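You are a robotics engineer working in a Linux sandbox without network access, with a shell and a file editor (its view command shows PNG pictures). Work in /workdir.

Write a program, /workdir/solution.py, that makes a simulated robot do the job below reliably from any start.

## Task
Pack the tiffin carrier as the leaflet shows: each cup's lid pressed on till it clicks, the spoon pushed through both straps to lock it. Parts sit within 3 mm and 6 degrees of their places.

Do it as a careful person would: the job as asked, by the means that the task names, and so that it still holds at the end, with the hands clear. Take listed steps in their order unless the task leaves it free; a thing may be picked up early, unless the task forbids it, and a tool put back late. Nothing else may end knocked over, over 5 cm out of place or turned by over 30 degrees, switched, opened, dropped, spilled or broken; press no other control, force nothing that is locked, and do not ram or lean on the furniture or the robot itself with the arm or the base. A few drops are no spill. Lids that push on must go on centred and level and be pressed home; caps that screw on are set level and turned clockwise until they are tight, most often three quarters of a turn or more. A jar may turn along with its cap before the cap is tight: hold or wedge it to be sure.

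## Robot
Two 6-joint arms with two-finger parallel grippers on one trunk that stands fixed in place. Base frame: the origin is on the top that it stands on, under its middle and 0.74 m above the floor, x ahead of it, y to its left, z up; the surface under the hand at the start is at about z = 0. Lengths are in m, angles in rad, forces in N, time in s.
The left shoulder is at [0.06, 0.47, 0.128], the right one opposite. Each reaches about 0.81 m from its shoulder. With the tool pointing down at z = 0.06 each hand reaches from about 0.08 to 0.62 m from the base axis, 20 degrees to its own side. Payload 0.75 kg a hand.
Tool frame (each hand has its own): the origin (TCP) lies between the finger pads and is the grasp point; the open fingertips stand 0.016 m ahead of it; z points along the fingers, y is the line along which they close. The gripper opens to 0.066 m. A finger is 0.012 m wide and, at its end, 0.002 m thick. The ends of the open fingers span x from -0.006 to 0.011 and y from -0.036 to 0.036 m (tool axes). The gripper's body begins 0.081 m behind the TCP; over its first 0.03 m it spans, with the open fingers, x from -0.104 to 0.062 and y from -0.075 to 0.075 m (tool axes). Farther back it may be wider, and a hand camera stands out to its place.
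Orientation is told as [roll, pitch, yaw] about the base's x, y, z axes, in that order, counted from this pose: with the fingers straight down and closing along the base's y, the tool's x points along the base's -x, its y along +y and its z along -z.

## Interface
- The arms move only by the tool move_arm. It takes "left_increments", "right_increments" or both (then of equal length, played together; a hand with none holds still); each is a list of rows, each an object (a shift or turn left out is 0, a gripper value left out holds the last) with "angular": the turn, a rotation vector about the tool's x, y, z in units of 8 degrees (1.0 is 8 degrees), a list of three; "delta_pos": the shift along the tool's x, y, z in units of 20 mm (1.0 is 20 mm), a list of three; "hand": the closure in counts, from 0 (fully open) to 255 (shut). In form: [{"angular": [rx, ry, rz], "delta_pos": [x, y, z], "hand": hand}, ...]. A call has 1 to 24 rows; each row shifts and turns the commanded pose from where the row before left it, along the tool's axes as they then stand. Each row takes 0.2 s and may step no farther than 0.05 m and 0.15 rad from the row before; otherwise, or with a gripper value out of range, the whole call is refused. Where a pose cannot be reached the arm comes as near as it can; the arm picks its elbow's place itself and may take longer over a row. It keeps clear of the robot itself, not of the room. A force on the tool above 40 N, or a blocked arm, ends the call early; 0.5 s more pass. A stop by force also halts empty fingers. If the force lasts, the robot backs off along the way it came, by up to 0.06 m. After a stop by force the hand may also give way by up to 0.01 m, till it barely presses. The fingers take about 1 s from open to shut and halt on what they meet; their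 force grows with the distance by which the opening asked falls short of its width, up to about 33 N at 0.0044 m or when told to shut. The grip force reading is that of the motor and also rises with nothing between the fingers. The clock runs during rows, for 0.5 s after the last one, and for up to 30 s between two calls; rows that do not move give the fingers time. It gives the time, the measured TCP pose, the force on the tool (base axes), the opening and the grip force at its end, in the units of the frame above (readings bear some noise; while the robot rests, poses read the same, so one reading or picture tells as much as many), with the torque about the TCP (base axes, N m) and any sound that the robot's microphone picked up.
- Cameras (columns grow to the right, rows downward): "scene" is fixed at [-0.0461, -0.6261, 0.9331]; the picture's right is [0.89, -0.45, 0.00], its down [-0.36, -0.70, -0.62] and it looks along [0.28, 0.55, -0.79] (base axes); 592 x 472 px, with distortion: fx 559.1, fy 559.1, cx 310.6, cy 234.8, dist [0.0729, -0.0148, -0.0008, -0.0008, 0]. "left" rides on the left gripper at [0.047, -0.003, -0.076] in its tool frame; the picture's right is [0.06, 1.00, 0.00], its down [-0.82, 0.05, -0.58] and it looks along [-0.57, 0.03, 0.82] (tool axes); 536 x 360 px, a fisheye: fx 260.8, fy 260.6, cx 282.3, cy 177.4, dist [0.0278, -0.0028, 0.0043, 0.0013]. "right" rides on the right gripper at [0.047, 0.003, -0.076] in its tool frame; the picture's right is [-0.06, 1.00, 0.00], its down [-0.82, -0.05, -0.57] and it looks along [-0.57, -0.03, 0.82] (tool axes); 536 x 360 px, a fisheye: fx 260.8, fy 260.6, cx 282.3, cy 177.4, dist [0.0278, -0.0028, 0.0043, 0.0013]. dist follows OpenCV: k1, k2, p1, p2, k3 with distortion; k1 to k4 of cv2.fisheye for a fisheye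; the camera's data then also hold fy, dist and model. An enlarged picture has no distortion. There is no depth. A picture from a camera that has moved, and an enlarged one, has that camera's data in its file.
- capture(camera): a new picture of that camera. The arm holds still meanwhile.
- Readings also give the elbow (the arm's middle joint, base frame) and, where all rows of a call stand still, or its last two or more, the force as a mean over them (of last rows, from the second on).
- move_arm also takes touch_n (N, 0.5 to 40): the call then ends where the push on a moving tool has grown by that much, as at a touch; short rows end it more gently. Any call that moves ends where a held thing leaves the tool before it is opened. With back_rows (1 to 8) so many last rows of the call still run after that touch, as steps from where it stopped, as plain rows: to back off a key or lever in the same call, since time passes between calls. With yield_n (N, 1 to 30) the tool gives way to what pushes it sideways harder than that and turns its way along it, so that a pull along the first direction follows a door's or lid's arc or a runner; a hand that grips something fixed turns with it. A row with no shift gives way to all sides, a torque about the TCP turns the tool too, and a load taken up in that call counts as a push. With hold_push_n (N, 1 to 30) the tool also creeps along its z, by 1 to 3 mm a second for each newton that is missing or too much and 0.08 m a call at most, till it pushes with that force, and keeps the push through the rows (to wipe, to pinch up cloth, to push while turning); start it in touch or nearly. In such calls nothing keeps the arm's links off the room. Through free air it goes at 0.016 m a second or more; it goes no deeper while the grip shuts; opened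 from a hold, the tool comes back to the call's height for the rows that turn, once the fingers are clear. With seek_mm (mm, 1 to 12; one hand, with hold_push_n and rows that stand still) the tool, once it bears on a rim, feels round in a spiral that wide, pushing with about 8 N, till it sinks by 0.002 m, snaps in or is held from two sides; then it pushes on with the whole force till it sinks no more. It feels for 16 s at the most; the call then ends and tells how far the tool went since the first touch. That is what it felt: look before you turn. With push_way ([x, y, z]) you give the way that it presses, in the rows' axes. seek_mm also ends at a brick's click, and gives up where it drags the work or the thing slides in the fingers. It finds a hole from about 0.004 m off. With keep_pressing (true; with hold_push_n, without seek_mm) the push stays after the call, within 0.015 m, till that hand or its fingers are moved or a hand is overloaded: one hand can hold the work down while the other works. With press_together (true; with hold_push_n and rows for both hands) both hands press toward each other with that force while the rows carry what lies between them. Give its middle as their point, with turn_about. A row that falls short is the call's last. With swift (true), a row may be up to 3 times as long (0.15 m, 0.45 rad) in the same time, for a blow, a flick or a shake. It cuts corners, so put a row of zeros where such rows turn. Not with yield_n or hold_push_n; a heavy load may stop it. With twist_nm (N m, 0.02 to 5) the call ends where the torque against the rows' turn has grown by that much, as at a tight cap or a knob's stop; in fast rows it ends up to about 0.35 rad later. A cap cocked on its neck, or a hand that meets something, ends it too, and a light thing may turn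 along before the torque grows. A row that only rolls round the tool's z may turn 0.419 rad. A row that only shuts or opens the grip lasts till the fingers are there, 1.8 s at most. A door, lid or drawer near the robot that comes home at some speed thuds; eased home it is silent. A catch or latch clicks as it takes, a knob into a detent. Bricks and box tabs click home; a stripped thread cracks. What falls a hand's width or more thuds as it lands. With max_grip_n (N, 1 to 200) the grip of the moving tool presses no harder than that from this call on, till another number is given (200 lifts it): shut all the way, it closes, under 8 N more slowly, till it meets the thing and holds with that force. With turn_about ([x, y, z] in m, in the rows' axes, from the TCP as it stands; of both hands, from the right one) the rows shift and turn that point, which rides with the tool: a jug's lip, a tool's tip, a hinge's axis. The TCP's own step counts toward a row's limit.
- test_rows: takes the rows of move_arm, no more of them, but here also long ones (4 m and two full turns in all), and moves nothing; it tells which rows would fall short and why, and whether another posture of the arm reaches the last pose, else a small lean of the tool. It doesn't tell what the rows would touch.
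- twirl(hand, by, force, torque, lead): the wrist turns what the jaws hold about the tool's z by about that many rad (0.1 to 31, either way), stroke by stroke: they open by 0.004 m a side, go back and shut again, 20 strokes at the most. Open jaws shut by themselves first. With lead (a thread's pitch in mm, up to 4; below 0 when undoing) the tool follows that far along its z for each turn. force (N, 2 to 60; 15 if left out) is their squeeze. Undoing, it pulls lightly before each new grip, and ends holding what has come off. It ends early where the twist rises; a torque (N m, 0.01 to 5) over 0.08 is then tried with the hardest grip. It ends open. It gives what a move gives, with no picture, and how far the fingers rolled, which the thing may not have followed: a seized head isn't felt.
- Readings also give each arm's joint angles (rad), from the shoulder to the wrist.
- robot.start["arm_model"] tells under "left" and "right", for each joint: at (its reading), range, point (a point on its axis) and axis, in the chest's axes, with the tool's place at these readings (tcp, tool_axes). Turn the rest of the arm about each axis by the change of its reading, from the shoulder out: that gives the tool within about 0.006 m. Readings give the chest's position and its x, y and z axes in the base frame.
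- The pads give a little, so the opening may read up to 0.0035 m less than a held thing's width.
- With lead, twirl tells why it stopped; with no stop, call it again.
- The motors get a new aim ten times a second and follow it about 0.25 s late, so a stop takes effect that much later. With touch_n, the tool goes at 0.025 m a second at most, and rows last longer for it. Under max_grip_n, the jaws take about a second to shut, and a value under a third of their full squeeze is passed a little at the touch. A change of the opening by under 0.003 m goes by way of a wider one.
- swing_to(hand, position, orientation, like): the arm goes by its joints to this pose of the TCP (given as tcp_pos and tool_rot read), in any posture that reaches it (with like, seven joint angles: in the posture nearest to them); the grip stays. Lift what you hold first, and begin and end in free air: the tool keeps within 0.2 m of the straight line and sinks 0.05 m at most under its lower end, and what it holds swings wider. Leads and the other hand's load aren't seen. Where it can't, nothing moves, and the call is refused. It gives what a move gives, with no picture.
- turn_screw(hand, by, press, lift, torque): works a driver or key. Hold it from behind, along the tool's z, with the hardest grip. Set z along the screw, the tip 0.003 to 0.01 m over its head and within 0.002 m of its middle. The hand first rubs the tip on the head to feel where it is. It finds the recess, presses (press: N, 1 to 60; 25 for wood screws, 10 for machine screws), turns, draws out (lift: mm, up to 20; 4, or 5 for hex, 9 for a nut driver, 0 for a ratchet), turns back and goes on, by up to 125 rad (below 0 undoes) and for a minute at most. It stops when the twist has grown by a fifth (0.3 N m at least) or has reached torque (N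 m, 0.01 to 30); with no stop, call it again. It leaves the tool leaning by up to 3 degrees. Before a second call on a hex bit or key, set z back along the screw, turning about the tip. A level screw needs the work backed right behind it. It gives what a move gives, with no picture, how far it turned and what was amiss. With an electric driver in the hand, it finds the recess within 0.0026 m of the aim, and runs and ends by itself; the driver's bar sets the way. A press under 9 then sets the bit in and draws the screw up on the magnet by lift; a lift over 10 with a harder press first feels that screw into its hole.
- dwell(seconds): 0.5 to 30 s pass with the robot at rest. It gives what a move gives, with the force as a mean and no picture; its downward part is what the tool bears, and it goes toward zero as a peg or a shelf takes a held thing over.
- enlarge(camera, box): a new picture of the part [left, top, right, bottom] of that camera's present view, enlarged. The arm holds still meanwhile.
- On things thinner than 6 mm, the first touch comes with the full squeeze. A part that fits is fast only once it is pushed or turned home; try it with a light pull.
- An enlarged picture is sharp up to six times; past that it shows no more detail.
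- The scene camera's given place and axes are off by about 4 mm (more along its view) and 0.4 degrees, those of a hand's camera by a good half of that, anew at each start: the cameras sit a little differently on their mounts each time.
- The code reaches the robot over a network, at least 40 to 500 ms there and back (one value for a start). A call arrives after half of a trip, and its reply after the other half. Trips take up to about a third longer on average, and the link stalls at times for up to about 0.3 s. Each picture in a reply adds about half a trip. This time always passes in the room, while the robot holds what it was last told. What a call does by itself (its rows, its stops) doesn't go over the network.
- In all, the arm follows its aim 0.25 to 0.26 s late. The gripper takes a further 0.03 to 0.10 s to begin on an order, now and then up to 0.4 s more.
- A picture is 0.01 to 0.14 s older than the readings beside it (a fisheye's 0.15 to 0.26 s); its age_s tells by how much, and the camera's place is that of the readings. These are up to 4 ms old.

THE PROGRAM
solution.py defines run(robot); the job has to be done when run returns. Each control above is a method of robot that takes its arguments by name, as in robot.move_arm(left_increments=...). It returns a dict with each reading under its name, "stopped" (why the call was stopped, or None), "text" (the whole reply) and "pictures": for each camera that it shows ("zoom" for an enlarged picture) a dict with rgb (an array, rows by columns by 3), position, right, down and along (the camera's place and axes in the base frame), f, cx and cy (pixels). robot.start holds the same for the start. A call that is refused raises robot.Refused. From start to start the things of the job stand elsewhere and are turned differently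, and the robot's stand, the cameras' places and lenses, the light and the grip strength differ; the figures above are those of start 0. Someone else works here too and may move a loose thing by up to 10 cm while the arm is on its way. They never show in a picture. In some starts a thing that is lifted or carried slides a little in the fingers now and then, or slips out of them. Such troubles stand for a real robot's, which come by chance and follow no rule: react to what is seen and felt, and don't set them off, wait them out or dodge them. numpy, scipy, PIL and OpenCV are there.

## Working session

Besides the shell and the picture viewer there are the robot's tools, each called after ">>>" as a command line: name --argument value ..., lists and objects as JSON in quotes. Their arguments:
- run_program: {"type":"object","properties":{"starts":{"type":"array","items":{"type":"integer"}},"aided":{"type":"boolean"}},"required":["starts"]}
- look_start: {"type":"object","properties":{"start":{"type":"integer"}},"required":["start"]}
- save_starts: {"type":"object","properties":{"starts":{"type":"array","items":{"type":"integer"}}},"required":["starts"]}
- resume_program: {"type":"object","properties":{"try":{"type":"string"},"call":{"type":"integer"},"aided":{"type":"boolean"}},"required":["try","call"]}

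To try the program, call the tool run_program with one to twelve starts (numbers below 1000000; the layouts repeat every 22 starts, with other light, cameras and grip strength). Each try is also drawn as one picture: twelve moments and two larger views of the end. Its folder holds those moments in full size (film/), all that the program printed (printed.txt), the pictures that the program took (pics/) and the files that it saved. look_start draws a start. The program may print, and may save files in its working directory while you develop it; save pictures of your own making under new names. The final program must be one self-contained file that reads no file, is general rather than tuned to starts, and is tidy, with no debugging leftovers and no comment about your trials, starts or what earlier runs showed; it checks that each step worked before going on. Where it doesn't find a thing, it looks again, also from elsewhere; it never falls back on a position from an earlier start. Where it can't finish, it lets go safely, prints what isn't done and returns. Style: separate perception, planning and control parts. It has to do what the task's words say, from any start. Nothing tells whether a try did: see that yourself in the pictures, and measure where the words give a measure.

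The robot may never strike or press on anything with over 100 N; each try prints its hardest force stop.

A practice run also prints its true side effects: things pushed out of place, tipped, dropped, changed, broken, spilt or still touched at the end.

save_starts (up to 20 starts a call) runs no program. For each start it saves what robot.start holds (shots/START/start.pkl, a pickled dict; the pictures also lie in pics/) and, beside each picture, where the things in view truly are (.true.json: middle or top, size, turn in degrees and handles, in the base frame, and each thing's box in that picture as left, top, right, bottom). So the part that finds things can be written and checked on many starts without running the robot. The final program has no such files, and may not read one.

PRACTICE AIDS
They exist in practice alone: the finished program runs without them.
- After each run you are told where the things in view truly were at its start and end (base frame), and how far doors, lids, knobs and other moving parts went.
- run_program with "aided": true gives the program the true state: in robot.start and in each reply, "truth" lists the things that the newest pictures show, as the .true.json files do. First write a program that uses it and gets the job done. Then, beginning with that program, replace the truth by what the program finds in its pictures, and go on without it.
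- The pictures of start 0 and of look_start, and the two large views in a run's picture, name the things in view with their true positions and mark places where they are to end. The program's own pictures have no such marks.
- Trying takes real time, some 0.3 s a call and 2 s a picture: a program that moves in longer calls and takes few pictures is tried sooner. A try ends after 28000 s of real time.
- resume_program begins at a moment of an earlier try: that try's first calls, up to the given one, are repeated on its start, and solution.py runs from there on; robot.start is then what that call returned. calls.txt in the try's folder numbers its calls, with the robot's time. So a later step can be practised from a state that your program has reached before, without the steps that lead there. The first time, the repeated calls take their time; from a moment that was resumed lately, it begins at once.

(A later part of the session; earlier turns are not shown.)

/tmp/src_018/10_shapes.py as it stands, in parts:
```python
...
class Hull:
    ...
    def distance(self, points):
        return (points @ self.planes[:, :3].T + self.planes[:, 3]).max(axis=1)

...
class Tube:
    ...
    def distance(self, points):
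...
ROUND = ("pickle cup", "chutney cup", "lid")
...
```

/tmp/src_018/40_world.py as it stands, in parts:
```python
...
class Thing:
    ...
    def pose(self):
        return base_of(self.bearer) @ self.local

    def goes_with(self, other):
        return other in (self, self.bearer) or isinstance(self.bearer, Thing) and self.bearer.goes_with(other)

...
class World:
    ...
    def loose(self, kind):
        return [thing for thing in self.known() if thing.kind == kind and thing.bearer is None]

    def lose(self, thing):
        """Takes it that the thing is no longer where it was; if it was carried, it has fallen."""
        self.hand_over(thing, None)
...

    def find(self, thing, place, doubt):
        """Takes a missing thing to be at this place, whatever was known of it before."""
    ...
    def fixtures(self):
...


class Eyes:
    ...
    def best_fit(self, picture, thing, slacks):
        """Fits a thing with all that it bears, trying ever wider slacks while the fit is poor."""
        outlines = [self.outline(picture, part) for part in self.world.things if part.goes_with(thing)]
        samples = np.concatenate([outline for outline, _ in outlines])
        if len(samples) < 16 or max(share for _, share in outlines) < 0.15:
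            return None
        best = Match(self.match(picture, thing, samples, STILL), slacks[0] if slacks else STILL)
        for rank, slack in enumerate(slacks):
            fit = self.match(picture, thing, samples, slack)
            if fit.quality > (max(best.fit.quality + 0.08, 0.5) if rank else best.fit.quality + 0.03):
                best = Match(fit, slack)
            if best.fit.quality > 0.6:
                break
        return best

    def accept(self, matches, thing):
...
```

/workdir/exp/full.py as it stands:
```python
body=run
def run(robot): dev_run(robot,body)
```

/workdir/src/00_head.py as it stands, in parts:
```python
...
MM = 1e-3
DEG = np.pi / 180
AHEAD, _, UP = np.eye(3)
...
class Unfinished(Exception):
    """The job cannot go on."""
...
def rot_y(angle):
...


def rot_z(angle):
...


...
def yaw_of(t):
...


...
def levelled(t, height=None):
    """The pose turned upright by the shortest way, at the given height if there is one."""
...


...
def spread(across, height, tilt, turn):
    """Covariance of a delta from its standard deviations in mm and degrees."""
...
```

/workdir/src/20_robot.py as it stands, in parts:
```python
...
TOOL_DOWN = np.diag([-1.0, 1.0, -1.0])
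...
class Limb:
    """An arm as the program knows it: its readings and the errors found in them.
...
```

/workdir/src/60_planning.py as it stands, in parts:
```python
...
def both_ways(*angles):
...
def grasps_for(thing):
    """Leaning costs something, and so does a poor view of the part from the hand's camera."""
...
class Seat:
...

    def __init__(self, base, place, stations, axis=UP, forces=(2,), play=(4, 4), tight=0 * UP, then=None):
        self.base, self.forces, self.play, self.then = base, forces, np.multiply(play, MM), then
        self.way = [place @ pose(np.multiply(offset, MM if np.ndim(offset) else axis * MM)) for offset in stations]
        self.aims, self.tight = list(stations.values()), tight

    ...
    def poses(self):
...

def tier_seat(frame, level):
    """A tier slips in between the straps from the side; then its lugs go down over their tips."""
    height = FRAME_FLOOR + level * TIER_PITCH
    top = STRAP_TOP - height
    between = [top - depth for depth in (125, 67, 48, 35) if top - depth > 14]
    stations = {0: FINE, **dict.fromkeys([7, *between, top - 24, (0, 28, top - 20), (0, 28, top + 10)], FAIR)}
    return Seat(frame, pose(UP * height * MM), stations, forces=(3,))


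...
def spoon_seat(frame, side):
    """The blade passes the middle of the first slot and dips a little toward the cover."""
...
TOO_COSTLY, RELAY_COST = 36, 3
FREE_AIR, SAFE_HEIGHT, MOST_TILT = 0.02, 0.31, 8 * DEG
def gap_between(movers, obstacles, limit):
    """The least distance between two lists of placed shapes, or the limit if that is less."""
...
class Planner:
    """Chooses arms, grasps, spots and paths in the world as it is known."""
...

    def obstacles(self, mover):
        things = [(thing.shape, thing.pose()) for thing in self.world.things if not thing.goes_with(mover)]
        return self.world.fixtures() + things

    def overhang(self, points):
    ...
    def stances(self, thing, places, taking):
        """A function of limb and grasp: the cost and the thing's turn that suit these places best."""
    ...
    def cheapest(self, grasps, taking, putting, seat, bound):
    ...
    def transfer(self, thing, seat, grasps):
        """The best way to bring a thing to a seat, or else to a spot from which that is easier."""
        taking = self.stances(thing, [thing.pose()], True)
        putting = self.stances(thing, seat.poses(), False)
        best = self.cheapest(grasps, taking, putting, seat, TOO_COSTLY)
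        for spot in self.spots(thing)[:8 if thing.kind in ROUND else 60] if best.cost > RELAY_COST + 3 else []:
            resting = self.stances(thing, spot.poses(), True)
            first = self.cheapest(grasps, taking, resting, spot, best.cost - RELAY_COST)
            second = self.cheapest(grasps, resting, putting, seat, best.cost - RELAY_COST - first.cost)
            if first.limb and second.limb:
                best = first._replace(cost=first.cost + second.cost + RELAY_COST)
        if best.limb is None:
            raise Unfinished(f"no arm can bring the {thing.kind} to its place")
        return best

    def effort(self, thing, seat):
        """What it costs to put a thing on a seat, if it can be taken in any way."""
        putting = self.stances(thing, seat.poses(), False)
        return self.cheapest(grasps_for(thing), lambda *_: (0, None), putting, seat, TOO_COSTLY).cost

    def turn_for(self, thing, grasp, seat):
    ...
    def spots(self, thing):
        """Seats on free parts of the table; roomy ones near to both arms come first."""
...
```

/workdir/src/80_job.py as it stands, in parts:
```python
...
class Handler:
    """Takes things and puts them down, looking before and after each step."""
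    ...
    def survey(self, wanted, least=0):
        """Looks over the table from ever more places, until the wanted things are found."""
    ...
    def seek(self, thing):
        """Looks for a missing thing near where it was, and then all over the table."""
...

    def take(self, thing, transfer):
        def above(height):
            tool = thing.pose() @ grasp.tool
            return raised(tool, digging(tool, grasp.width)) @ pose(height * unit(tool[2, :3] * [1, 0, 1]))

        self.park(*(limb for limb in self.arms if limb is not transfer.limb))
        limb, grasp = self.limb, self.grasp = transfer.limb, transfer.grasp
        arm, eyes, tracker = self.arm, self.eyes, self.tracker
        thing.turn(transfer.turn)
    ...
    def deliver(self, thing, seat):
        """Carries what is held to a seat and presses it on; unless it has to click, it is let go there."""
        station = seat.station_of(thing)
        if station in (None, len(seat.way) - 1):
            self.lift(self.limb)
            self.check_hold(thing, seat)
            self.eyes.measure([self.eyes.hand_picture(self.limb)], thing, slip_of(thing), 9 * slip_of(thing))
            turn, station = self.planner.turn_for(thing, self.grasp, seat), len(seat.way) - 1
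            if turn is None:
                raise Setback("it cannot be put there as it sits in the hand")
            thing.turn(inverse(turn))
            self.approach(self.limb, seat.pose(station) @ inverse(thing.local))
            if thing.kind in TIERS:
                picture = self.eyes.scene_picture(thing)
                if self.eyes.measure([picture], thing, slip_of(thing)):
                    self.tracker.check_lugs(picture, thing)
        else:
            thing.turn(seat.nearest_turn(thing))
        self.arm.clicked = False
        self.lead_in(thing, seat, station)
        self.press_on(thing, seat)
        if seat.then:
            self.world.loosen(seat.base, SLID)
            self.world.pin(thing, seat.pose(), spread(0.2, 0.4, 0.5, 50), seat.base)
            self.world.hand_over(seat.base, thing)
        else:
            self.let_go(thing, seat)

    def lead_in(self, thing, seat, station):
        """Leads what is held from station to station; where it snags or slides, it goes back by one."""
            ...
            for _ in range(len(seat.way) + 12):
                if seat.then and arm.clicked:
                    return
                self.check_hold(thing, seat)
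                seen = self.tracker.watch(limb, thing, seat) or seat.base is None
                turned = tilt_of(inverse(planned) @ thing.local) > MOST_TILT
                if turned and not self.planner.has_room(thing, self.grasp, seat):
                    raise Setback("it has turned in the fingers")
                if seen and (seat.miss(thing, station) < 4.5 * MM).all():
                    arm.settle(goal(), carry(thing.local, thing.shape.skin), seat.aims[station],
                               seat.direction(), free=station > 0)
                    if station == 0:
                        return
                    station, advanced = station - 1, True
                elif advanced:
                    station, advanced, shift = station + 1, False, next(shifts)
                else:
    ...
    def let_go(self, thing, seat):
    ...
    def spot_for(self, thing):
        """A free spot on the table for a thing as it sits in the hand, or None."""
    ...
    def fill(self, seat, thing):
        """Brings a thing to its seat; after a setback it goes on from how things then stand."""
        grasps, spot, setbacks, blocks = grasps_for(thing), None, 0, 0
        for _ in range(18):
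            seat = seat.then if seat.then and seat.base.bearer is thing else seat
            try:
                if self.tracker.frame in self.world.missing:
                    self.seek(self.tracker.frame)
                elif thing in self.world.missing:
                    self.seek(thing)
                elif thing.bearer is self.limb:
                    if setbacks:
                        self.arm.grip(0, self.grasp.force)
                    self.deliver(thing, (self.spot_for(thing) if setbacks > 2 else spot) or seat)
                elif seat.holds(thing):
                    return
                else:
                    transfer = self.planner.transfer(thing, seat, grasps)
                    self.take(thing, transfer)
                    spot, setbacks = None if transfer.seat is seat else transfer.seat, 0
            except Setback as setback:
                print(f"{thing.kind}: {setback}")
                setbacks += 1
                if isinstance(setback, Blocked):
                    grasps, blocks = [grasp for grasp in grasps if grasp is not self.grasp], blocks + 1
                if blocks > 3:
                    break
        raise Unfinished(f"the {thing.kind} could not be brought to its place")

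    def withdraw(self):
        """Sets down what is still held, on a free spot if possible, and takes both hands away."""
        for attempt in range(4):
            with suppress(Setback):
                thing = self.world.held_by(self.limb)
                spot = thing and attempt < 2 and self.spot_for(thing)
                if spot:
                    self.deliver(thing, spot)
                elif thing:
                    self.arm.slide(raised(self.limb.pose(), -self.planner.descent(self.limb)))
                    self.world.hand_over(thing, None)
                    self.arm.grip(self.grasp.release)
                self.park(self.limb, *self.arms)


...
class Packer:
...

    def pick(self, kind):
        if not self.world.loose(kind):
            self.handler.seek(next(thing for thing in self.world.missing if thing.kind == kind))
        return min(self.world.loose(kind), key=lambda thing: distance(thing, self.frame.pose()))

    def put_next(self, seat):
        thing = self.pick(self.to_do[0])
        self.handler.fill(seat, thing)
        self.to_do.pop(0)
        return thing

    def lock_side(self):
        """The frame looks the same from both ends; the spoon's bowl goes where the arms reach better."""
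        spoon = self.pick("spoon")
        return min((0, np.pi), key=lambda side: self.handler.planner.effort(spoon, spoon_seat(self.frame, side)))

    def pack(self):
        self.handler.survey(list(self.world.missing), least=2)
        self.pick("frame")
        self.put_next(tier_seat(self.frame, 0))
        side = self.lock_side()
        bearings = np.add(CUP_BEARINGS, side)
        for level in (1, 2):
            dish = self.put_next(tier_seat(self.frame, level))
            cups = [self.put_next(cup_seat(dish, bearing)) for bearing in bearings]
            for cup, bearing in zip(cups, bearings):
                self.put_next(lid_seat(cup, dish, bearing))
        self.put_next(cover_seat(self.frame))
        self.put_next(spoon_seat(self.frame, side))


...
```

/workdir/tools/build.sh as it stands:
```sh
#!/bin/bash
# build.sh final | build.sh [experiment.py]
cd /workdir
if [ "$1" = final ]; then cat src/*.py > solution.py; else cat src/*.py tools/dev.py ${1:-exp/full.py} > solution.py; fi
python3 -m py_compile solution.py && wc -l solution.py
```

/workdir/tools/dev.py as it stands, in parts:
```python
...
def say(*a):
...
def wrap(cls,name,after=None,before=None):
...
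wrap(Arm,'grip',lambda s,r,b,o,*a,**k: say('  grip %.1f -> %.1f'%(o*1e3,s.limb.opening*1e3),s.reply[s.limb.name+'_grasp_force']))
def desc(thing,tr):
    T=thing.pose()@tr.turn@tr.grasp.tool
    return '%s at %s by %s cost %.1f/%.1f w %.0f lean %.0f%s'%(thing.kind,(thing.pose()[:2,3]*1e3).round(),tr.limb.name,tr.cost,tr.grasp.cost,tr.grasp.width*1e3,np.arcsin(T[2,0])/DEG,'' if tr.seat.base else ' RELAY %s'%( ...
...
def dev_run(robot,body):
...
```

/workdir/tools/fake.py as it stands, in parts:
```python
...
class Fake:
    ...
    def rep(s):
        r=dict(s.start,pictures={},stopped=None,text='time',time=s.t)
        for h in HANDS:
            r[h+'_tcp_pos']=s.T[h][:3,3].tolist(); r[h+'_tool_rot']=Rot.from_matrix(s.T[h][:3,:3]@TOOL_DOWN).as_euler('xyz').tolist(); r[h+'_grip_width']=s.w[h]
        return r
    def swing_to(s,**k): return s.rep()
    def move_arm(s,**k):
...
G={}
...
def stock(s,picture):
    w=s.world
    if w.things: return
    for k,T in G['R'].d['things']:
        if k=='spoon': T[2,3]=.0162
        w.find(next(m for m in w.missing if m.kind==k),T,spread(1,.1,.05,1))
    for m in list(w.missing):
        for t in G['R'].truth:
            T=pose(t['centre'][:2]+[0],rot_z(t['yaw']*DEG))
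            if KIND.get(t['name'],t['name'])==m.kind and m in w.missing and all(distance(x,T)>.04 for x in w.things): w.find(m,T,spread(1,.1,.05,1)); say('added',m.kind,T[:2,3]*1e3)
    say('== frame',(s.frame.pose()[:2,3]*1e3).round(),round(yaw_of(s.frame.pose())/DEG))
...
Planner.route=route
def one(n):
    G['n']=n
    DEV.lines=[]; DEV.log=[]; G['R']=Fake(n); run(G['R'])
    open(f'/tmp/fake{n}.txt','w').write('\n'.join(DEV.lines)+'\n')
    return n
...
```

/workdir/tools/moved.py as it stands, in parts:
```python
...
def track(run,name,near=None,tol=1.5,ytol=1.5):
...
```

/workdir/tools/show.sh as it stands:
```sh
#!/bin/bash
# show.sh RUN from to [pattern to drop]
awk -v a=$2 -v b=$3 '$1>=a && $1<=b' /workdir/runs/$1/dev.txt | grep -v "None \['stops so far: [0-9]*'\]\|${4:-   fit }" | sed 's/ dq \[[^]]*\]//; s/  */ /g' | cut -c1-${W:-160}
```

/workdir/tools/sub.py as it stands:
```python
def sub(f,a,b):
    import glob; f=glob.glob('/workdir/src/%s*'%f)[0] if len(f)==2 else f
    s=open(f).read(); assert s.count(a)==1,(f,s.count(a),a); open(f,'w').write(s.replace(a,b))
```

View /tmp/a.png

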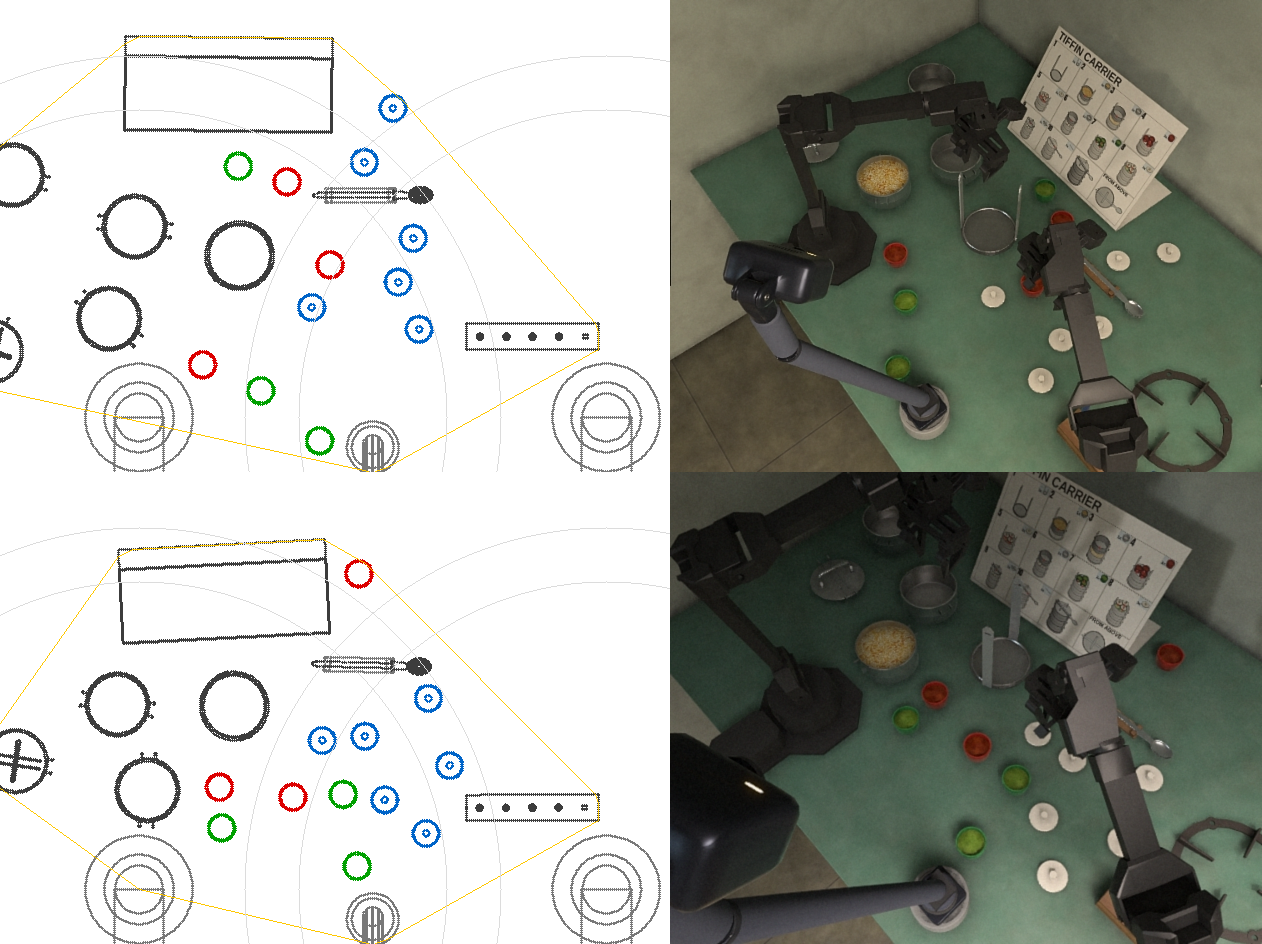

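```bash
cd /workdir && export OMP_NUM_THREADS=1 OPENBLAS_NUM_THREADS=1 && cp -r src /tmp/src_021 && grep -n "def lose" -A10 src/40_world.py && grep -n "def loose(" -A6 src/40_world.py && grep -n "def known" -A4 src/40_world.py && python3 - <<'E'
import sys; sys.path.insert(0,'tools')
from sub import sub
sub('60','''    def __init__(self, base, place, stations, axis=UP, forces=(2,), play=(4, 4), tight=0 * UP, then=None):
''','''    LEEWAY = 4.5 * MM

    def __init__(self, base, place, stations, axis=UP, forces=(2,), play=(4, 4), tight=0 * UP, then=None):
''')
sub('60','''def tier_seat(frame, level):''','''class Stroke(Seat):
    """The way on which the spoon's tail comes down beside a thing and sweeps it along the table."""

    LEEWAY = 10 * MM

    def __init__(self, thing, yaw, length):
        side, start = np.sign(length), pose(levelled(thing.pose(), 0)[:3, 3], rot_z(yaw))
        offsets = (0, length - 20 * side, 0), (0, length / 2 - 30 * side, 0), (0, -42 * side, 0), (0, -42 * side, 55)
        super().__init__(None, start @ pose(UP * 14 * MM, rot_y(-8 * DEG)) @ pose(AHEAD * 80 * MM),
                         dict.fromkeys(offsets, (3, 5)), forces=())
        self.track = [start @ pose([0, y * MM, 0]) for y in np.linspace(0, length, 8)]


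def tier_seat(frame, level):''')
sub('60','''        if best.limb is None:
            raise Unfinished(f"no arm can bring the {thing.kind} to its place")
        return best
''','''        return best
''')
sub('60','''    def effort(self, thing, seat):
        """What it costs to put a thing on a seat, if it can be taken in any way."""
        putting = self.stances(thing, seat.poses(), False)
        return self.cheapest(grasps_for(thing), lambda *_: (0, None), putting, seat, TOO_COSTLY).cost
''','''    def effort(self, thing, places, taking=False, bound=TOO_COSTLY):
        """What it costs at the least to take a thing at these places, or to lead it along them."""
        stance = self.stances(thing, places, taking)
        return self.cheapest(grasps_for(thing), stance, lambda *_: (0, None), None, bound).cost

    def stroke(self, spoon, thing):
        """The best stroke that brings a thing within reach."""
        obstacles = self.obstacles(thing, spoon)
        best = TOO_COSTLY, None
        for yaw, length in itertools.product(both_ways(*range(10, 80, 10)), both_ways(70, 110, 150)[1:]):
            stroke = Stroke(thing, (180 + yaw) * DEG, length)
            movers = [(spoon.shape, place) for place in stroke.poses()] + [(thing.shape, p) for p in stroke.track]
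            if gap_between(movers, obstacles, FREE_AIR) > FREE_AIR / 2:
                cost = abs(length) / 100 + self.effort(thing, stroke.track[-1:], True, best[0])
                cost += self.effort(spoon, stroke.poses(), False, best[0] - cost + 1)
                best = (cost, stroke) if cost < best[0] else best
        if best[1] is None:
            raise Unfinished(f"the {thing.kind} is out of reach")
        return best[1]
''')
sub('60','''    def obstacles(self, mover):
        things = [(thing.shape, thing.pose()) for thing in self.world.things if not thing.goes_with(mover)]
        return self.world.fixtures() + things
''','''    def obstacles(self, *movers):
        things = [thing for thing in self.world.things if not any(map(thing.goes_with, movers))]
        return self.world.fixtures() + [(thing.shape, thing.pose()) for thing in things]
''')
sub('80','< 4.5 * MM).all():','< seat.LEEWAY).all():')
sub('80','''        else:
            self.let_go(thing, seat)
''','''        elif not isinstance(seat, Stroke):
            self.let_go(thing, seat)
''')
sub('80','''                    self.deliver(thing, (self.spot_for(thing) if setbacks > 2 else spot) or seat)
''','''                    self.deliver(thing, (self.spot_for(thing) if setbacks > 2 else spot) or seat)
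                    if isinstance(seat, Stroke) and thing.bearer:
                        return
''')
sub('80','''                else:
                    transfer = self.planner.transfer(thing, seat, grasps)
                    self.take(thing, transfer)
                    spot, setbacks = None if transfer.seat is seat else transfer.seat, 0
''','''                elif (transfer := self.planner.transfer(thing, seat, grasps)).limb:
                    self.take(thing, transfer)
                    spot, setbacks = None if transfer.seat is seat else transfer.seat, 0
                else:
                    self.sweep_in(thing)
''')
sub('80','''    def withdraw(self):''','''    def sweep_in(self, thing):
        """Sweeps a cup or lid that no hand can take nearer with the spoon."""
        if thing.kind not in ROUND or thing.bearer:
            raise Unfinished(f"no arm can bring the {thing.kind} to its place")
        spoon = self.pick("spoon")
        self.fill(self.planner.stroke(spoon, thing), spoon)
        self.world.lose(thing)
        self.withdraw()

    def withdraw(self):''')
sub('80','''    def pick(self, kind):
        if not self.world.loose(kind):
            self.handler.seek(next(thing for thing in self.world.missing if thing.kind == kind))
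        return min(self.world.loose(kind), key=lambda thing: distance(thing, self.frame.pose()))

''','')
sub('80','''    def take(self, thing, transfer):''','''    def pick(self, kind):
        """The loose thing of this kind that is nearest to the frame."""
        if not self.world.loose(kind):
            self.seek(next(thing for thing in self.world.missing if thing.kind == kind))
        return min(self.world.loose(kind), key=lambda thing: distance(thing, self.tracker.frame.pose()))

    def take(self, thing, transfer):''')
sub('80','thing = self.pick(self.to_do[0])','thing = self.handler.pick(self.to_do[0])')
sub('80','''        spoon = self.pick("spoon")
        return min((0, np.pi), key=lambda side: self.handler.planner.effort(spoon, spoon_seat(self.frame, side)))''','''        spoon, planner = self.handler.pick("spoon"), self.handler.planner
        return min((0, np.pi), key=lambda side: planner.effort(spoon, spoon_seat(self.frame, side).poses()))''')
sub('80','        self.pick("frame")','        self.handler.pick("frame")')
sub('/workdir/tools/dev.py','''def desc(thing,tr):
''','''wrap(Planner,'stroke',lambda s,r,b,*a: say('== stroke',r.track[0][:2,3]*1e3,r.track[-1][:2,3]*1e3,'yaw %.0f'%(yaw_of(r.pose())/DEG),'cpu %.0f'%(time.process_time()-b)),lambda *a: time.process_time())
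def desc(thing,tr):
    if not tr.limb: return thing.kind+' NONE'
''')
E
tools/build.sh && timeout 570 python3 tools/fake.py 8 11 > /tmp/fake.out 2>&1; cat /tmp/fake.out | cut -c1-200; for n in 8 11; do grep -A200 NONE /tmp/fake$n.txt | grep "==\|SETB\|Error\|line"; done; python3 --version
```

```text
74:    def lose(self, thing):
75-        """Takes it that the thing is no longer where it was; if it was carried, it has fallen."""
76-        self.hand_over(thing, None)
77-        thing.local = levelled(thing.local, 0)
78-        self.missing.append(thing)
79-
80-    def find(self, thing, place, doubt):
81-        """Takes a missing thing to be at this place, whatever was known of it before."""
82-        slot = self.slots[thing]
83-        self.doubt[slot] = self.doubt[:, slot] = 0
84-        self.doubt[slot, slot] = doubt
71:    def loose(self, kind):
72-        return [thing for thing in self.known() if thing.kind == kind and thing.bearer is None]
73-
74-    def lose(self, thing):
75-        """Takes it that the thing is no longer where it was; if it was carried, it has fallen."""
76-        self.hand_over(thing, None)
77-        thing.local = levelled(thing.local, 0)
68:    def known(self):
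69-        return [thing for thing in self.things if not any(map(thing.goes_with, self.missing))]
70-
71-    def loose(self, kind):
72-        return [thing for thing in self.known() if thing.kind == kind and thing.bearer is None]
2292 solution.py
Not finished: the lid is nowhere to be seen. Not packed: lid, cover, spoon.
spoon: it does not go in
spoon: it does not go in
spoon: it does not go in
spoon: it does not go in
spoon: there is no free way for the arm
spoon: there is no free way for the arm
spoon: there is no free way for the arm
spoon: there is no free way for the arm
spoon: there is no free way for the arm
spoon: there is no free way for the arm
spoon: there is no free way for the arm
spoon: there is no free way for the arm
spoon: there is no free way for the arm
spoon: there is no free way for the arm
spoon: there is no free way for the arm
spoon: there is no free way for the arm
spoon: there is no free way for the arm
Not finished: the spoon could not be brought to its place. Not packed: pickle cup, lid, lid, lid, empty tier, chutney cup, chutney cup, chutney cup, lid, lid, lid, cover, spoon.
327   719 == plan lid NONE cpu 0
327   719 == stroke [682.2 -40.7] [567.3  55.7] yaw -130 cpu 8
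327   719 == plan spoon at [507.  -0.] by right cost 3.6/2.5 w 13 lean -38 RELAY [532. -18.] cpu 0
104   223 == plan pickle cup NONE cpu 0
104   223 == stroke [695.2  27.8] [ 721.3 -119.9] yaw -170 cpu 2
104   223 == plan spoon at [511.   3.] by right cost 16.5/9.4 w 13 lean -53 RELAY [ 640. -114.] cpu 7
166   365 ** SETBACK it does not go in
202   449 ** SETBACK it does not go in
238   534 ** SETBACK it does not go in
286   667 ** SETBACK it does not go in
290   673 ** SETBACK there is no free way for the arm
292   674 ** SETBACK there is no free way for the arm
294   675 ** SETBACK there is no free way for the arm
296   676 ** SETBACK there is no free way for the arm
298   677 ** SETBACK there is no free way for the arm
300   679 ** SETBACK there is no free way for the arm
302   680 ** SETBACK there is no free way for the arm
304   681 ** SETBACK there is no free way for the arm
306   682 ** SETBACK there is no free way for the arm
308   683 ** SETBACK there is no free way for the arm
310   685 ** SETBACK there is no free way for the arm
312   686 ** SETBACK there is no free way for the arm
314   687 ** SETBACK there is no free way for the arm
315   687 ** SETBACK there is no free way for the arm
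316   687 ** SETBACK there is no free way for the arm
Python 3.13.15
```

```bash
cd /workdir && grep -A42 NONE /tmp/fake11.txt | sed 's/ dq \[[^]]*\]//; s/  */ /g' | cut -c1-150
```

```text
104 223 == plan pickle cup NONE cpu 0
104 223 == stroke [695.2 27.8] [ 721.3 -119.9] yaw -170 cpu 2
104 223 == plan spoon at [511. 3.] by right cost 16.5/9.4 w 13 lean -53 RELAY [ 640. -114.] cpu 7
107 231 mv l [300 470 310] miss [-0. -0. 0.] F [0.0, 0.0, -1.0]
111 240 mv r [ 518 -131 310] miss [ 0.3 -8.3 -0.5] F [0.8, 1.6, -0.1]
113 245 mv r [584 -96 67] miss [ 66.3 26.8 -26.3] F [0.8, 1.6, -0.1]
114 246 grip 66.0 -> 66.0 0.1
116 249 mv r [559 -42 -9] miss [ 42.6 23.9 -59.5] F [0.8, 1.6, -0.1]
118 254 mv r [548 -42 -14] miss [ 32. 24.7 -62.3] F [0.8, 1.6, -0.1]
120 259 mv r [540 -48 3] miss [ 24.2 18.6 -44.9] F [0.8, 1.6, -0.1]
122 262 mv r [533 -54 23] miss [ 16.5 12.2 -25.5] F [0.8, 1.6, -0.1]
124 265 mv r [525 -60 37] miss [ 8.4 6. -11. ] F [0.8, 1.6, -0.1]
125 268 mv r [516 -66 48] miss [ 0.1 0.1 -0.1] F [0.8, 1.6, -0.1]
126 270 mv r [512 -66 26] miss [ 0.1 0.1 -0.1] F [0.8, 1.6, -0.1]
127 272 mv r [511 -66 24] miss [ 0.1 0.1 -0.1] F [0.8, 1.6, -0.1]
128 273 grip 0.0 -> 13.0 0.1
129 275 mv r [511 -66 63] miss [ 0.1 0.1 -0.1] F [0.8, 1.6, -0.1]
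133 283 mv r [526 14 345] miss [-7. -4.3 9.3] F [0.8, 1.6, -0.1]
133 283 AT spoon True [ 64.9 -148.3 312.2] [-11.2 12.5 0.4] tip [ 185.6 -313.5 352.6]
136 292 mv r [569 50 51] miss [ 17.8 7. -45.1] F [0.8, 1.6, -0.1]
136 292 AT spoon True [ -24.8 -171.4 12.8] [-2.4 -0.1 -3.9] tip [ 233.9 -304.9 17.4]
138 295 mv r [578 44 -6] miss [ 26.8 0.6 -102.6] F [0.8, 1.6, -0.1]
138 295 AT spoon True [ -40.5 -160.6 -41.4] [-2. 1.3 -6.2] tip [ 239. -321.8 -35.4]
140 300 mv r [581 41 -16] miss [ 29.5 -2. -112.4] F [0.8, 1.6, -0.1]
140 300 AT spoon True [ -44. -156.5 -49.6] [-1.9 2.3 -7.1] tip [ 240.3 -328.2 -42.2]
142 305 mv r [582 40 -18] miss [ 30.3 -2.8 -114.6] F [0.8, 1.6, -0.1]
142 305 AT spoon True [ -45. -155.2 -51.3] [-2. 2.6 -7.5] tip [ 240.6 -330.3 -43.3]
144 310 mv r [582 40 -19] miss [ 30.6 -3. -115.3] F [0.8, 1.6, -0.1]
144 310 AT spoon True [ -45.3 -154.8 -51.8] [-2. 2.7 -7.6] tip [ 240.7 -331. -43.6]
146 315 mv r [582 40 -19] miss [ 30.6 -3. -115.5] F [0.8, 1.6, -0.1]
146 315 AT spoon True [ -45.4 -154.7 -52. ] [-2.1 2.8 -7.6] tip [ 240.7 -331.2 -43.7]
148 320 mv r [582 40 -19] miss [ 30.7 -3.1 -115.6] F [0.8, 1.6, -0.1]
148 320 AT spoon True [ -45.4 -154.6 -52.1] [-2.1 2.8 -7.6] tip [ 240.7 -331.2 -43.8]
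150 325 mv r [582 40 -19] miss [ 30.7 -3.1 -115.6] F [0.8, 1.6, -0.1]
150 325 AT spoon True [ -45.4 -154.6 -52.1] [-2.1 2.8 -7.6] tip [ 240.7 -331.3 -43.8]
152 330 mv r [582 40 -19] miss [ 30.7 -3.1 -115.6] F [0.8, 1.6, -0.1]
152 330 AT spoon True [ -45.4 -154.6 -52.1] [-2.1 2.8 -7.7] tip [ 240.7 -331.3 -43.8]
154 335 mv r [582 40 -19] miss [ 30.7 -3.1 -115.6] F [0.8, 1.6, -0.1]
154 335 AT spoon True [ -45.4 -154.6 -52.1] [-2.1 2.8 -7.7] tip [ 240.7 -331.3 -43.8]
156 340 mv r [582 40 -19] miss [ 30.7 -3.1 -115.6] F [0.8, 1.6, -0.1]
156 340 AT spoon True [ -45.4 -154.6 -52.1] [-2.1 2.8 -7.7] tip [ 240.7 -331.3 -43.8]
158 345 mv r [582 40 -19] miss [ 30.7 -3.1 -115.6] F [0.8, 1.6, -0.1]
158 345 AT spoon True [ -45.4 -154.6 -52.1] [-2.1 2.8 -7.7] tip [ 240.7 -331.3 -43.8]
```

```bash
cd /workdir && export OMP_NUM_THREADS=1 OPENBLAS_NUM_THREADS=1 && python3 - <<'E'
import sys; sys.path.insert(0,'tools')
from sub import sub
f='/workdir/tools/fake.py'
sub(f,"    def swing_to(s,**k): return s.rep()","    def swing_to(s,**k): s.T[k['hand']]=pose(k['position'],Rot.from_euler('xyz',k['orientation']).as_matrix()@TOOL_DOWN); return s.rep()")
sub(f,"r[h+'_grip_width']=s.w[h]","r[h+'_grip_width']=s.w[h]\n            q=Limb(h,r).joints; r[h+'_joint angles']=[q[0],q[1],0,*q[2:]]")
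sub(f,"    if w.things: return\n","    for m in list(w.missing) if w.things and 'end' in G else []:\n        if m in w.things: w.find(m,G['end'],spread(1,.1,.05,1))\n    if w.things: return\n")
sub(f,"def one(n):","_st=Planner.stroke\ndef st(s,*a): r=_st(s,*a); G['end']=r.track[-1]; return r\nPlanner.stroke=st\ndef one(n):")
E
timeout 570 python3 tools/fake.py 8 11 > /tmp/fake.out 2>&1; cat /tmp/fake.out | cut -c1-200; for n in 8 11; do grep -A2000 NONE /tmp/fake$n.txt | grep "==\|SETB\|Error\|line" | grep -v "by left cost [0-4]\." ; done
```

```text
327   719 == plan lid NONE cpu 0
327   719 == stroke [682.2 -40.7] [567.3  55.7] yaw -130 cpu 8
327   719 == plan spoon at [507.  -0.] by right cost 3.6/2.5 w 13 lean -38 RELAY [532. -18.] cpu 0
101   220 == plan pickle cup NONE cpu 0
101   220 == stroke [695.2  27.8] [ 721.3 -119.9] yaw -170 cpu 2
101   220 == plan spoon at [511.   3.] by right cost 16.5/9.4 w 13 lean -53 RELAY [ 640. -114.] cpu 6
137   321 == plan pickle cup at [ 721. -120.] by right cost 13.6/3.9 w 54 lean -54 RELAY [300. -80.] cpu 4
```

```bash
cd /workdir && export OMP_NUM_THREADS=1 OPENBLAS_NUM_THREADS=1 && tail -1 /tmp/fake8.txt && grep "== plan" /tmp/fake8.txt | tail -3 && python3 - <<'E'
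import sys; sys.path.insert(0,'tools')
from sub import sub
sub('60',"both_ways(70, 110, 150)[1:]","both_ways(80, 130, 180, 230)[1:]")
E
cat > exp/s2.py <<'E'
def body(robot):
    h=Handler(robot); h.survey(list(h.world.missing),least=2)
    thing=max((t for t in h.world.things if t.kind in ROUND),key=lambda t:t.pose()[0,3])
    try: h.fill(h.planner.spots(thing)[0],thing)
    except (Setback,Unfinished) as e: print('NOT',e)
    h.withdraw()
def run(robot): dev_run(robot,body)
E
tools/build.sh exp/s2.py
```

```text
432   964 cpu 28
360   805 == plan lid at [567.  56.] by left cost 3.5/1.9 w 12 lean 28 cpu 1
383   855 == plan cover at [193. 768.] by left cost 0.8/0.0 w 8 lean -0 cpu 0
405   902 == plan spoon at [180.   0.] by left cost 1.3/0.0 w 13 lean 1 cpu 0
2297 solution.py
```

>>> run_program --starts '[8,11]' --aided true

```text
start 8: the program ran to its end; ended at 745 s after 480 calls; force stops 0; side effects: none; picture: runs/022_start8/film.png
truly, at the start (base frame, m): tiffin frame middle [0.383, 0.27, 0.102], turned -53.0 degrees; rice tier middle [0.257, 0.53, 0.031], turned 52.0 degrees; empty tier middle [0.441, 0.478, 0.031], turned -97.0 degrees; pickle cup middle [0.162, 0.343, 0.016], turned -113.0 degrees; pickle cup middle [0.528, 0.171, 0.016], turned -102.0 degrees; pickle cup middle [0.361, 0.086, 0.016], turned -174.0 degrees; empty tier middle [0.545, 0.723, 0.031], turned 79.0 degrees; chutney cup middle [0.009, 0.109, 0.016], turned 2.0 degrees; chutney cup middle [0.11, 0.227, 0.016], turned 6.0 degrees; chutney cup middle [0.56, 0.269, 0.016], turned -72.0 degrees; tiffin cover middle [0.192, 0.768, 0.025], turned -17.0 degrees; locking spoon middle [0.5, -0.003, 0.013], turned -90.0 degrees; cup lid middle [0.327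, -0.05, 0.01], turned -68.0 degrees; cup lid middle [0.414, -0.081, 0.01], turned -20.0 degrees; cup lid middle [0.567, 0.016, 0.01], turned -90.0 degrees; cup lid middle [0.231, -0.092, 0.01], turned 144.0 degrees
truly, at the end (base frame, m): tiffin frame middle [0.331, 0.306, 0.102], turned -54.0 degrees; rice tier middle [0.257, 0.53, 0.031], turned 52.0 degrees; empty tier middle [0.441, 0.478, 0.031], turned -97.0 degrees; pickle cup middle [0.162, 0.343, 0.016], turned -113.0 degrees; pickle cup middle [0.528, 0.171, 0.016], turned -102.0 degrees; pickle cup middle [0.361, 0.086, 0.016], turned -174.0 degrees; empty tier middle [0.545, 0.723, 0.031], turned 79.0 degrees; chutney cup middle [0.009, 0.109, 0.016], turned 2.0 degrees; chutney cup middle [0.11, 0.227, 0.016], turned 6.0 degrees; chutney cup middle [0.56, 0.269, 0.016], turned -72.0 degrees; tiffin cover middle [0.192, 0.768, 0.025], turned -17.0 degrees; locking spoon middle [0.136, -0.013, 0.001], turned 90.0 degrees; cup lid middle [0.327, -0.05, 0.01], turned -68.0 degrees; cup lid middle [0.414, -0.081, 0.01], turned -20.0 degrees; cup lid middle [0.567, 0.016, 0.01], turned -90.0 degrees; cup lid middle [0.231, -0.092, 0.01], turned 144.0 degrees
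spoon: the frame has been moved
lid: it does not go in
NOT the lid could not be brought to its place

start 11: the program ran to its end; ended at 648 s after 338 calls; force stops 0; side effects: none; picture: runs/022_start11/film.png
truly, at the start (base frame, m): tiffin frame middle [0.429, 0.28, 0.102], turned 20.0 degrees; rice tier middle [0.258, 0.454, 0.031], turned 177.0 degrees; empty tier middle [0.431, 0.513, 0.031], turned -99.0 degrees; pickle cup middle [0.263, 0.308, 0.016], turned -65.0 degrees; pickle cup middle [0.242, 0.159, 0.016], turned -145.0 degrees; pickle cup middle [0.692, 0.025, 0.016], turned -35.0 degrees; empty tier middle [0.508, 0.746, 0.031], turned -145.0 degrees; chutney cup middle [0.248, 0.058, 0.016], turned -91.0 degrees; chutney cup middle [0.181, 0.304, 0.016], turned 95.0 degrees; chutney cup middle [0.103, 0.031, 0.016], turned -153.0 degrees; tiffin cover middle [0.317, 0.72, 0.025], turned 81.0 degrees; locking spoon middle [0.505, 0.0, 0.013], turned -92.0 degrees; cup lid middle [0.237, -0.025, 0.01], turned 180.0 degrees; cup lid middle [0.169, -0.108, 0.01], turned -60.0 degrees; cup lid middle [0.357, 0.101, 0.01], turned 79.0 degrees; cup lid middle [0.365, 0.015, 0.01], turned -9.0 degrees
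truly, at the end (base frame, m): tiffin frame middle [0.429, 0.28, 0.102], turned 20.0 degrees; rice tier middle [0.258, 0.454, 0.031], turned 177.0 degrees; empty tier middle [0.431, 0.513, 0.031], turned -99.0 degrees; pickle cup middle [0.263, 0.308, 0.016], turned -65.0 degrees; pickle cup middle [0.242, 0.159, 0.016], turned -145.0 degrees; pickle cup middle [0.099, -0.042, 0.016], turned 92.0 degrees; empty tier middle [0.508, 0.746, 0.031], turned -145.0 degrees; chutney cup middle [0.248, 0.058, 0.016], turned -91.0 degrees; chutney cup middle [0.181, 0.304, 0.016], turned 95.0 degrees; chutney cup middle [0.103, 0.031, 0.016], turned -153.0 degrees; tiffin cover middle [0.317, 0.72, 0.025], turned 81.0 degrees; locking spoon middle [0.14, -0.042, 0.002], turned -121.0 degrees; cup lid middle [0.237, -0.025, 0.01], turned 180.0 degrees; cup lid middle [0.169, -0.108, 0.01], turned -60.0 degrees; cup lid middle [0.357, 0.101, 0.01], turned 79.0 degrees; cup lid middle [0.365, 0.015, 0.01], turned -9.0 degrees
spoon: it cannot be put there as it sits in the hand
spoon: it cannot be put there as it sits in the hand
spoon: it cannot be put there as it sits in the hand
spoon: it does not go in
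```

```bash
cd /workdir && grep "==\|SETB" runs/022_start8/dev.txt | cut -c1-130; echo;  grep "==\|SETB" runs/022_start11/dev.txt | cut -c1-130; grep -h "leant\|blocked" runs/022_*/dev.txt | head -5
```

```text
 21    46 == plan lid NONE cpu 0
 21    46 == stroke [682.8 -39.9] [ 655.4 -115.1] yaw 160 cpu 6
 21    46 == plan spoon at [508.  -0.] by right cost 10.8/1.0 w 13 lean -15 RELAY [140. -40.] cpu 8
 52   106 == plan spoon at [140. -40.] by left cost 5.5/3.3 w 13 lean -49 RELAY [588. -69.] cpu 0
 60   134 ** SETBACK the frame has been moved
 60   134 == plan spoon at [140. -40.] by left cost 5.7/3.3 w 13 lean -49 RELAY [588. -69.] cpu 0
121   240 == plan lid at [ 652. -105.] by right cost 4.8/2.5 w 12 lean -38 RELAY [140.  -0.] cpu 0
158   307 == plan lid at [141.   2.] by left cost 1.5/0.0 w 12 lean 1 RELAY [140.  -0.] cpu 1
196   374 == plan lid at [141.  -2.] by left cost 1.6/0.0 w 12 lean -0 RELAY [140.  -0.] cpu 1
234   424 == plan lid at [140.  -1.] by left cost 1.6/0.0 w 12 lean -0 RELAY [140.  -0.] cpu 1
266   468 == plan lid at [140.  -2.] by left cost 1.7/0.0 w 12 lean -0 RELAY [140.  -0.] cpu 1
321   530 ** SETBACK it does not go in
349   569 == plan lid at [140.  -2.] by left cost 1.7/0.0 w 12 lean -0 RELAY [140.  -0.] cpu 1
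398   629 == plan lid at [140.  -1.] by left cost 1.7/0.0 w 12 lean 0 RELAY [140.  -0.] cpu 1
447   690 == plan lid at [140.  -1.] by left cost 1.8/0.0 w 12 lean -0 RELAY [140.  -0.] cpu 1

 21    48 == plan pickle cup NONE cpu 0
 21    48 == stroke [689.6  27.6] [ 768.3 -188.5] yaw -160 cpu 3
 21    48 == plan spoon at [507.   4.] by right cost 8.3/3.3 w 13 lean -50 RELAY [ 687. -197.] cpu 2
 36    82 ** SETBACK it cannot be put there as it sits in the hand
 38    84 ** SETBACK it cannot be put there as it sits in the hand
 40    86 ** SETBACK it cannot be put there as it sits in the hand
 64   124 == plan spoon at [141. -41.] by right cost 9.1/3.3 w 13 lean -49 RELAY [ 687. -197.] cpu 5
148   280 == plan pickle cup NONE cpu 0
148   280 == stroke [ 769.3 -195.7] [685.7 -96.2] yaw -140 cpu 18
148   280 == plan spoon at [143. -38.] by right cost 5.1/3.0 w 13 lean -44 RELAY [ 638. -162.] cpu 0
223   434 ** SETBACK it does not go in
271   520 == plan pickle cup at [681. -83.] by right cost 5.8/3.6 w 54 lean -50 RELAY [100. -40.] cpu 0
307   589 == plan pickle cup at [101. -36.] by right cost 0.2/0.0 w 3 lean 0 RELAY [100. -40.] cpu 0
```

```bash
cd /workdir && W=130 tools/show.sh 022_start11 78 148 '   fit \|see \|AT' | head -60; echo; W=130 tools/show.sh 022_start11 164 200 '   fit \|AT' | head -60
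```

```text
 78 154 grip 0.0 -> 11.2 33.2
 79 157 mv r [104 -97 78] miss [ 1. 0.1 -1.2] F [-3.3, 1.5, -1.7]
 84 168 mv r [531 3 297] miss [ 2.4 2.2 -10.8] F [-10.1, -12.7, -10.2]
 88 177 mv r [540 19 95] miss [-2.7 -0.3 -6.1] F [-10.6, -12.8, -5.6]
 91 180 mv r [542 18 100] miss [-0.7 -0.7 -1.8] F [12.9, 14.8, 0.7]
 92 183 mv r [535 16 42] miss [-0.6 -0.1 -5.3] F [2.0, 2.4, -3.0]
 95 186 mv r [533 16 41] miss [-1.9 -0.6 -6.4] F [1.6, 1.7, -0.8]
 96 188 mv r [534 15 44] miss [-1. -1. -3.1] F [13.5, 17.5, -1.7]
 97 190 mv r [534 17 47] miss [-1.3 1. 0.5] F [6.2, 7.9, 0.6]
 98 195 mv r [ 578 -102 47] miss [-0.6 0.9 -0. ] F [6.2, 5.1, -1.7]
101 201 mv r [ 622 -221 47] miss [ 0.3 -0.2 0.1] F [-10.8, -4.2, -4.3]
104 206 mv r [ 623 -221 66] miss [ 0.1 0.2 -0.8] F [14.6, 6.9, -0.3]
108 216 mv r [ 105 -102 311] miss [-0.1 -0.4 1.3] F [-0.2, -0.5, -3.7]
112 226 mv r [ 107 -103 64] miss [ 1.4 -1.7 -2.1] F [-2.7, -1.1, -2.7]
115 230 mv r [ 105 -102 30] miss [0.6 0.2 0.3] F [-1.1, -4.4, -3.3]
118 234 mv r [ 105 -101 21] miss [-0.2 0.9 0.1] F [0.6, -0.2, -3.8]
121 237 press [-0. -0. -2.] off [-0.3 1. -0.9 5.1 -0.6 0.8] F [-0.7, 2.5, 7.4]
123 240 grip 28.0 -> 28.2 0.0
124 242 mv r [107 -99 66] miss [0.5 2.1 0.7] F [-0.6, 4.7, 0.5]
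129 257 mv r [ 60 -881 310] miss [-0.1 -0.6 -0. ] F [0.3, 4.5, -7.2]
142 269 mv l [301 470 310] miss [ 0.6 -0.4 -0.1] F [-3.4, 0.4, -4.9]
146 278 mv r [ 358 -330 309] miss [-2. -0.1 -0.6] F [-4.5, -1.5, -5.6]
147 280 grip 66.0 -> 66.0 0.0
148 280 == plan pickle cup NONE cpu 0
148 280 == stroke [ 769.3 -195.7] [685.7 -96.2] yaw -140 cpu 18
148 280 == plan spoon at [143. -38.] by right cost 5.1/3.0 w 13 lean -44 RELAY [ 638. -162.] cpu 0

164 329 grip 0.0 -> 10.9 33.4
165 332 mv r [109 -94 79] miss [ 1.3 1.1 -0.4] F [-1.7, 2.6, -4.1]
166 332 see spoon True n 91 q r73/r79 sur 8 [0.5 6.1 0.1] [ 0.9 -0.3 0.8] err [-0.2 0.2 2.2] yaw 0.6 tilt 0.6/0
169 341 mv r [ 688 -318 145] miss [-0.3 0.2 -5.3] F [24.2, 4.1, 3.9]
171 341 see spoon True n 83 q r88/r92 sur 1 [ 0.2 -0.1 0.2] [ 0.5 0.1 -0.2] err [ 4.9 5.1 -4.3] yaw 0.9 tilt 8.5/8
172 346 mv r [ 688 -319 100] miss [-0.3 -0.4 -1.3] F [11.9, 0.6, 0.5]
174 346 see spoon True n 85 q r81/r79 sur 0 [0.1 0. 0.1] [ 0. -0.2 -0. ] err [ 5. 5.3 -2.8] yaw 0.9 tilt 7.9/8
175 350 mv r [ 683 -323 47] miss [ 0.5 0.5 -0.2] F [-14.8, -1.1, -3.0]
177 350 see spoon True n 85 q r87/r88 sur 0 [-0.1 0.1 0. ] [-0. -0. 0.1] err [ 3.8 6.1 -3.8] yaw 1.0 tilt 7.9/8
178 355 mv r [ 633 -265 49] miss [ 0.5 -0.4 2.1] F [-8.7, -0.7, -1.5]
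180 355 see spoon True n 85 q r87/r89 sur 0 [-0. 0.1 0.1] [ 0. -0.1 0.1] err [ 3.5 5.2 -3.3] yaw 1.0 tilt 7.6/7
181 358 mv r [ 632 -263 44] miss [-1.1 1. -3.3] F [7.6, 1.8, -1.3]
182 360 mv r [ 633 -265 47] miss [-0.4 -0.4 0. ] F [7.5, 1.8, -0.5]
183 364 mv r [ 586 -208 48] miss [ 0.8 -1.4 1. ] F [1.4, 1.4, -2.2]
185 364 see spoon True n 56 187 q r90/s96 sur 0 0 [ 3.1 -11.6 -17.1] [-12.1 9.7 -8. ] err [ 5.1 -6.3 -19.4] yaw -8.2 tilt 23.1/7
186 370 mv r [ 630 -270 44] miss [-1.1 -1.5 -1.4] F [2.3, 0.4, -1.2]
188 370 see spoon True n 68 q r54 sur 0 [-5.7 10.5 3. ] [10.1 -0.4 8.7] err [ 3.1 7.8 -19.7] yaw 1.7 tilt 8.3/8
189 375 mv r [ 677 -326 51] miss [-0.9 -1.2 -0.5] F [6.4, 0.1, -3.1]
191 375 see spoon True n 78 q r69 sur 0 [ 1.4 0.4 12.2] [ 2.5 -8.4 -0. ] err [ 5.2 5.9 -8.5] yaw 0.9 tilt 3.7/8
192 379 mv r [ 686 -320 102] miss [ 0.5 0. -1.4] F [2.9, 0.9, -1.2]
194 379 see spoon True n 48 q r85 sur 0 [ 0.4 -0.1 -0.6] [-0.2 0.2 -0.2] err [ 6.9 5.4 -9.2] yaw 0.9 tilt 8.3/9
195 382 mv r [ 686 -319 105] miss [1.5 0.4 0.6] F [-14.7, -2.1, -6.1]
196 386 mv r [ 679 -325 48] miss [-0.1 -0.6 -1.2] F [0.9, -0.2, -3.4]
198 386 see spoon True n 81 q r94/r89 sur 0 [-0.1 0.1 0.3] [ 0. -0.2 0.1] err [ 6.1 5.9 -8.9] yaw 1.0 tilt 8.0/9
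199 391 mv r [ 630 -266 51] miss [ 0.9 -0.3 1.5] F [-2.5, -0.1, -1.9]
```

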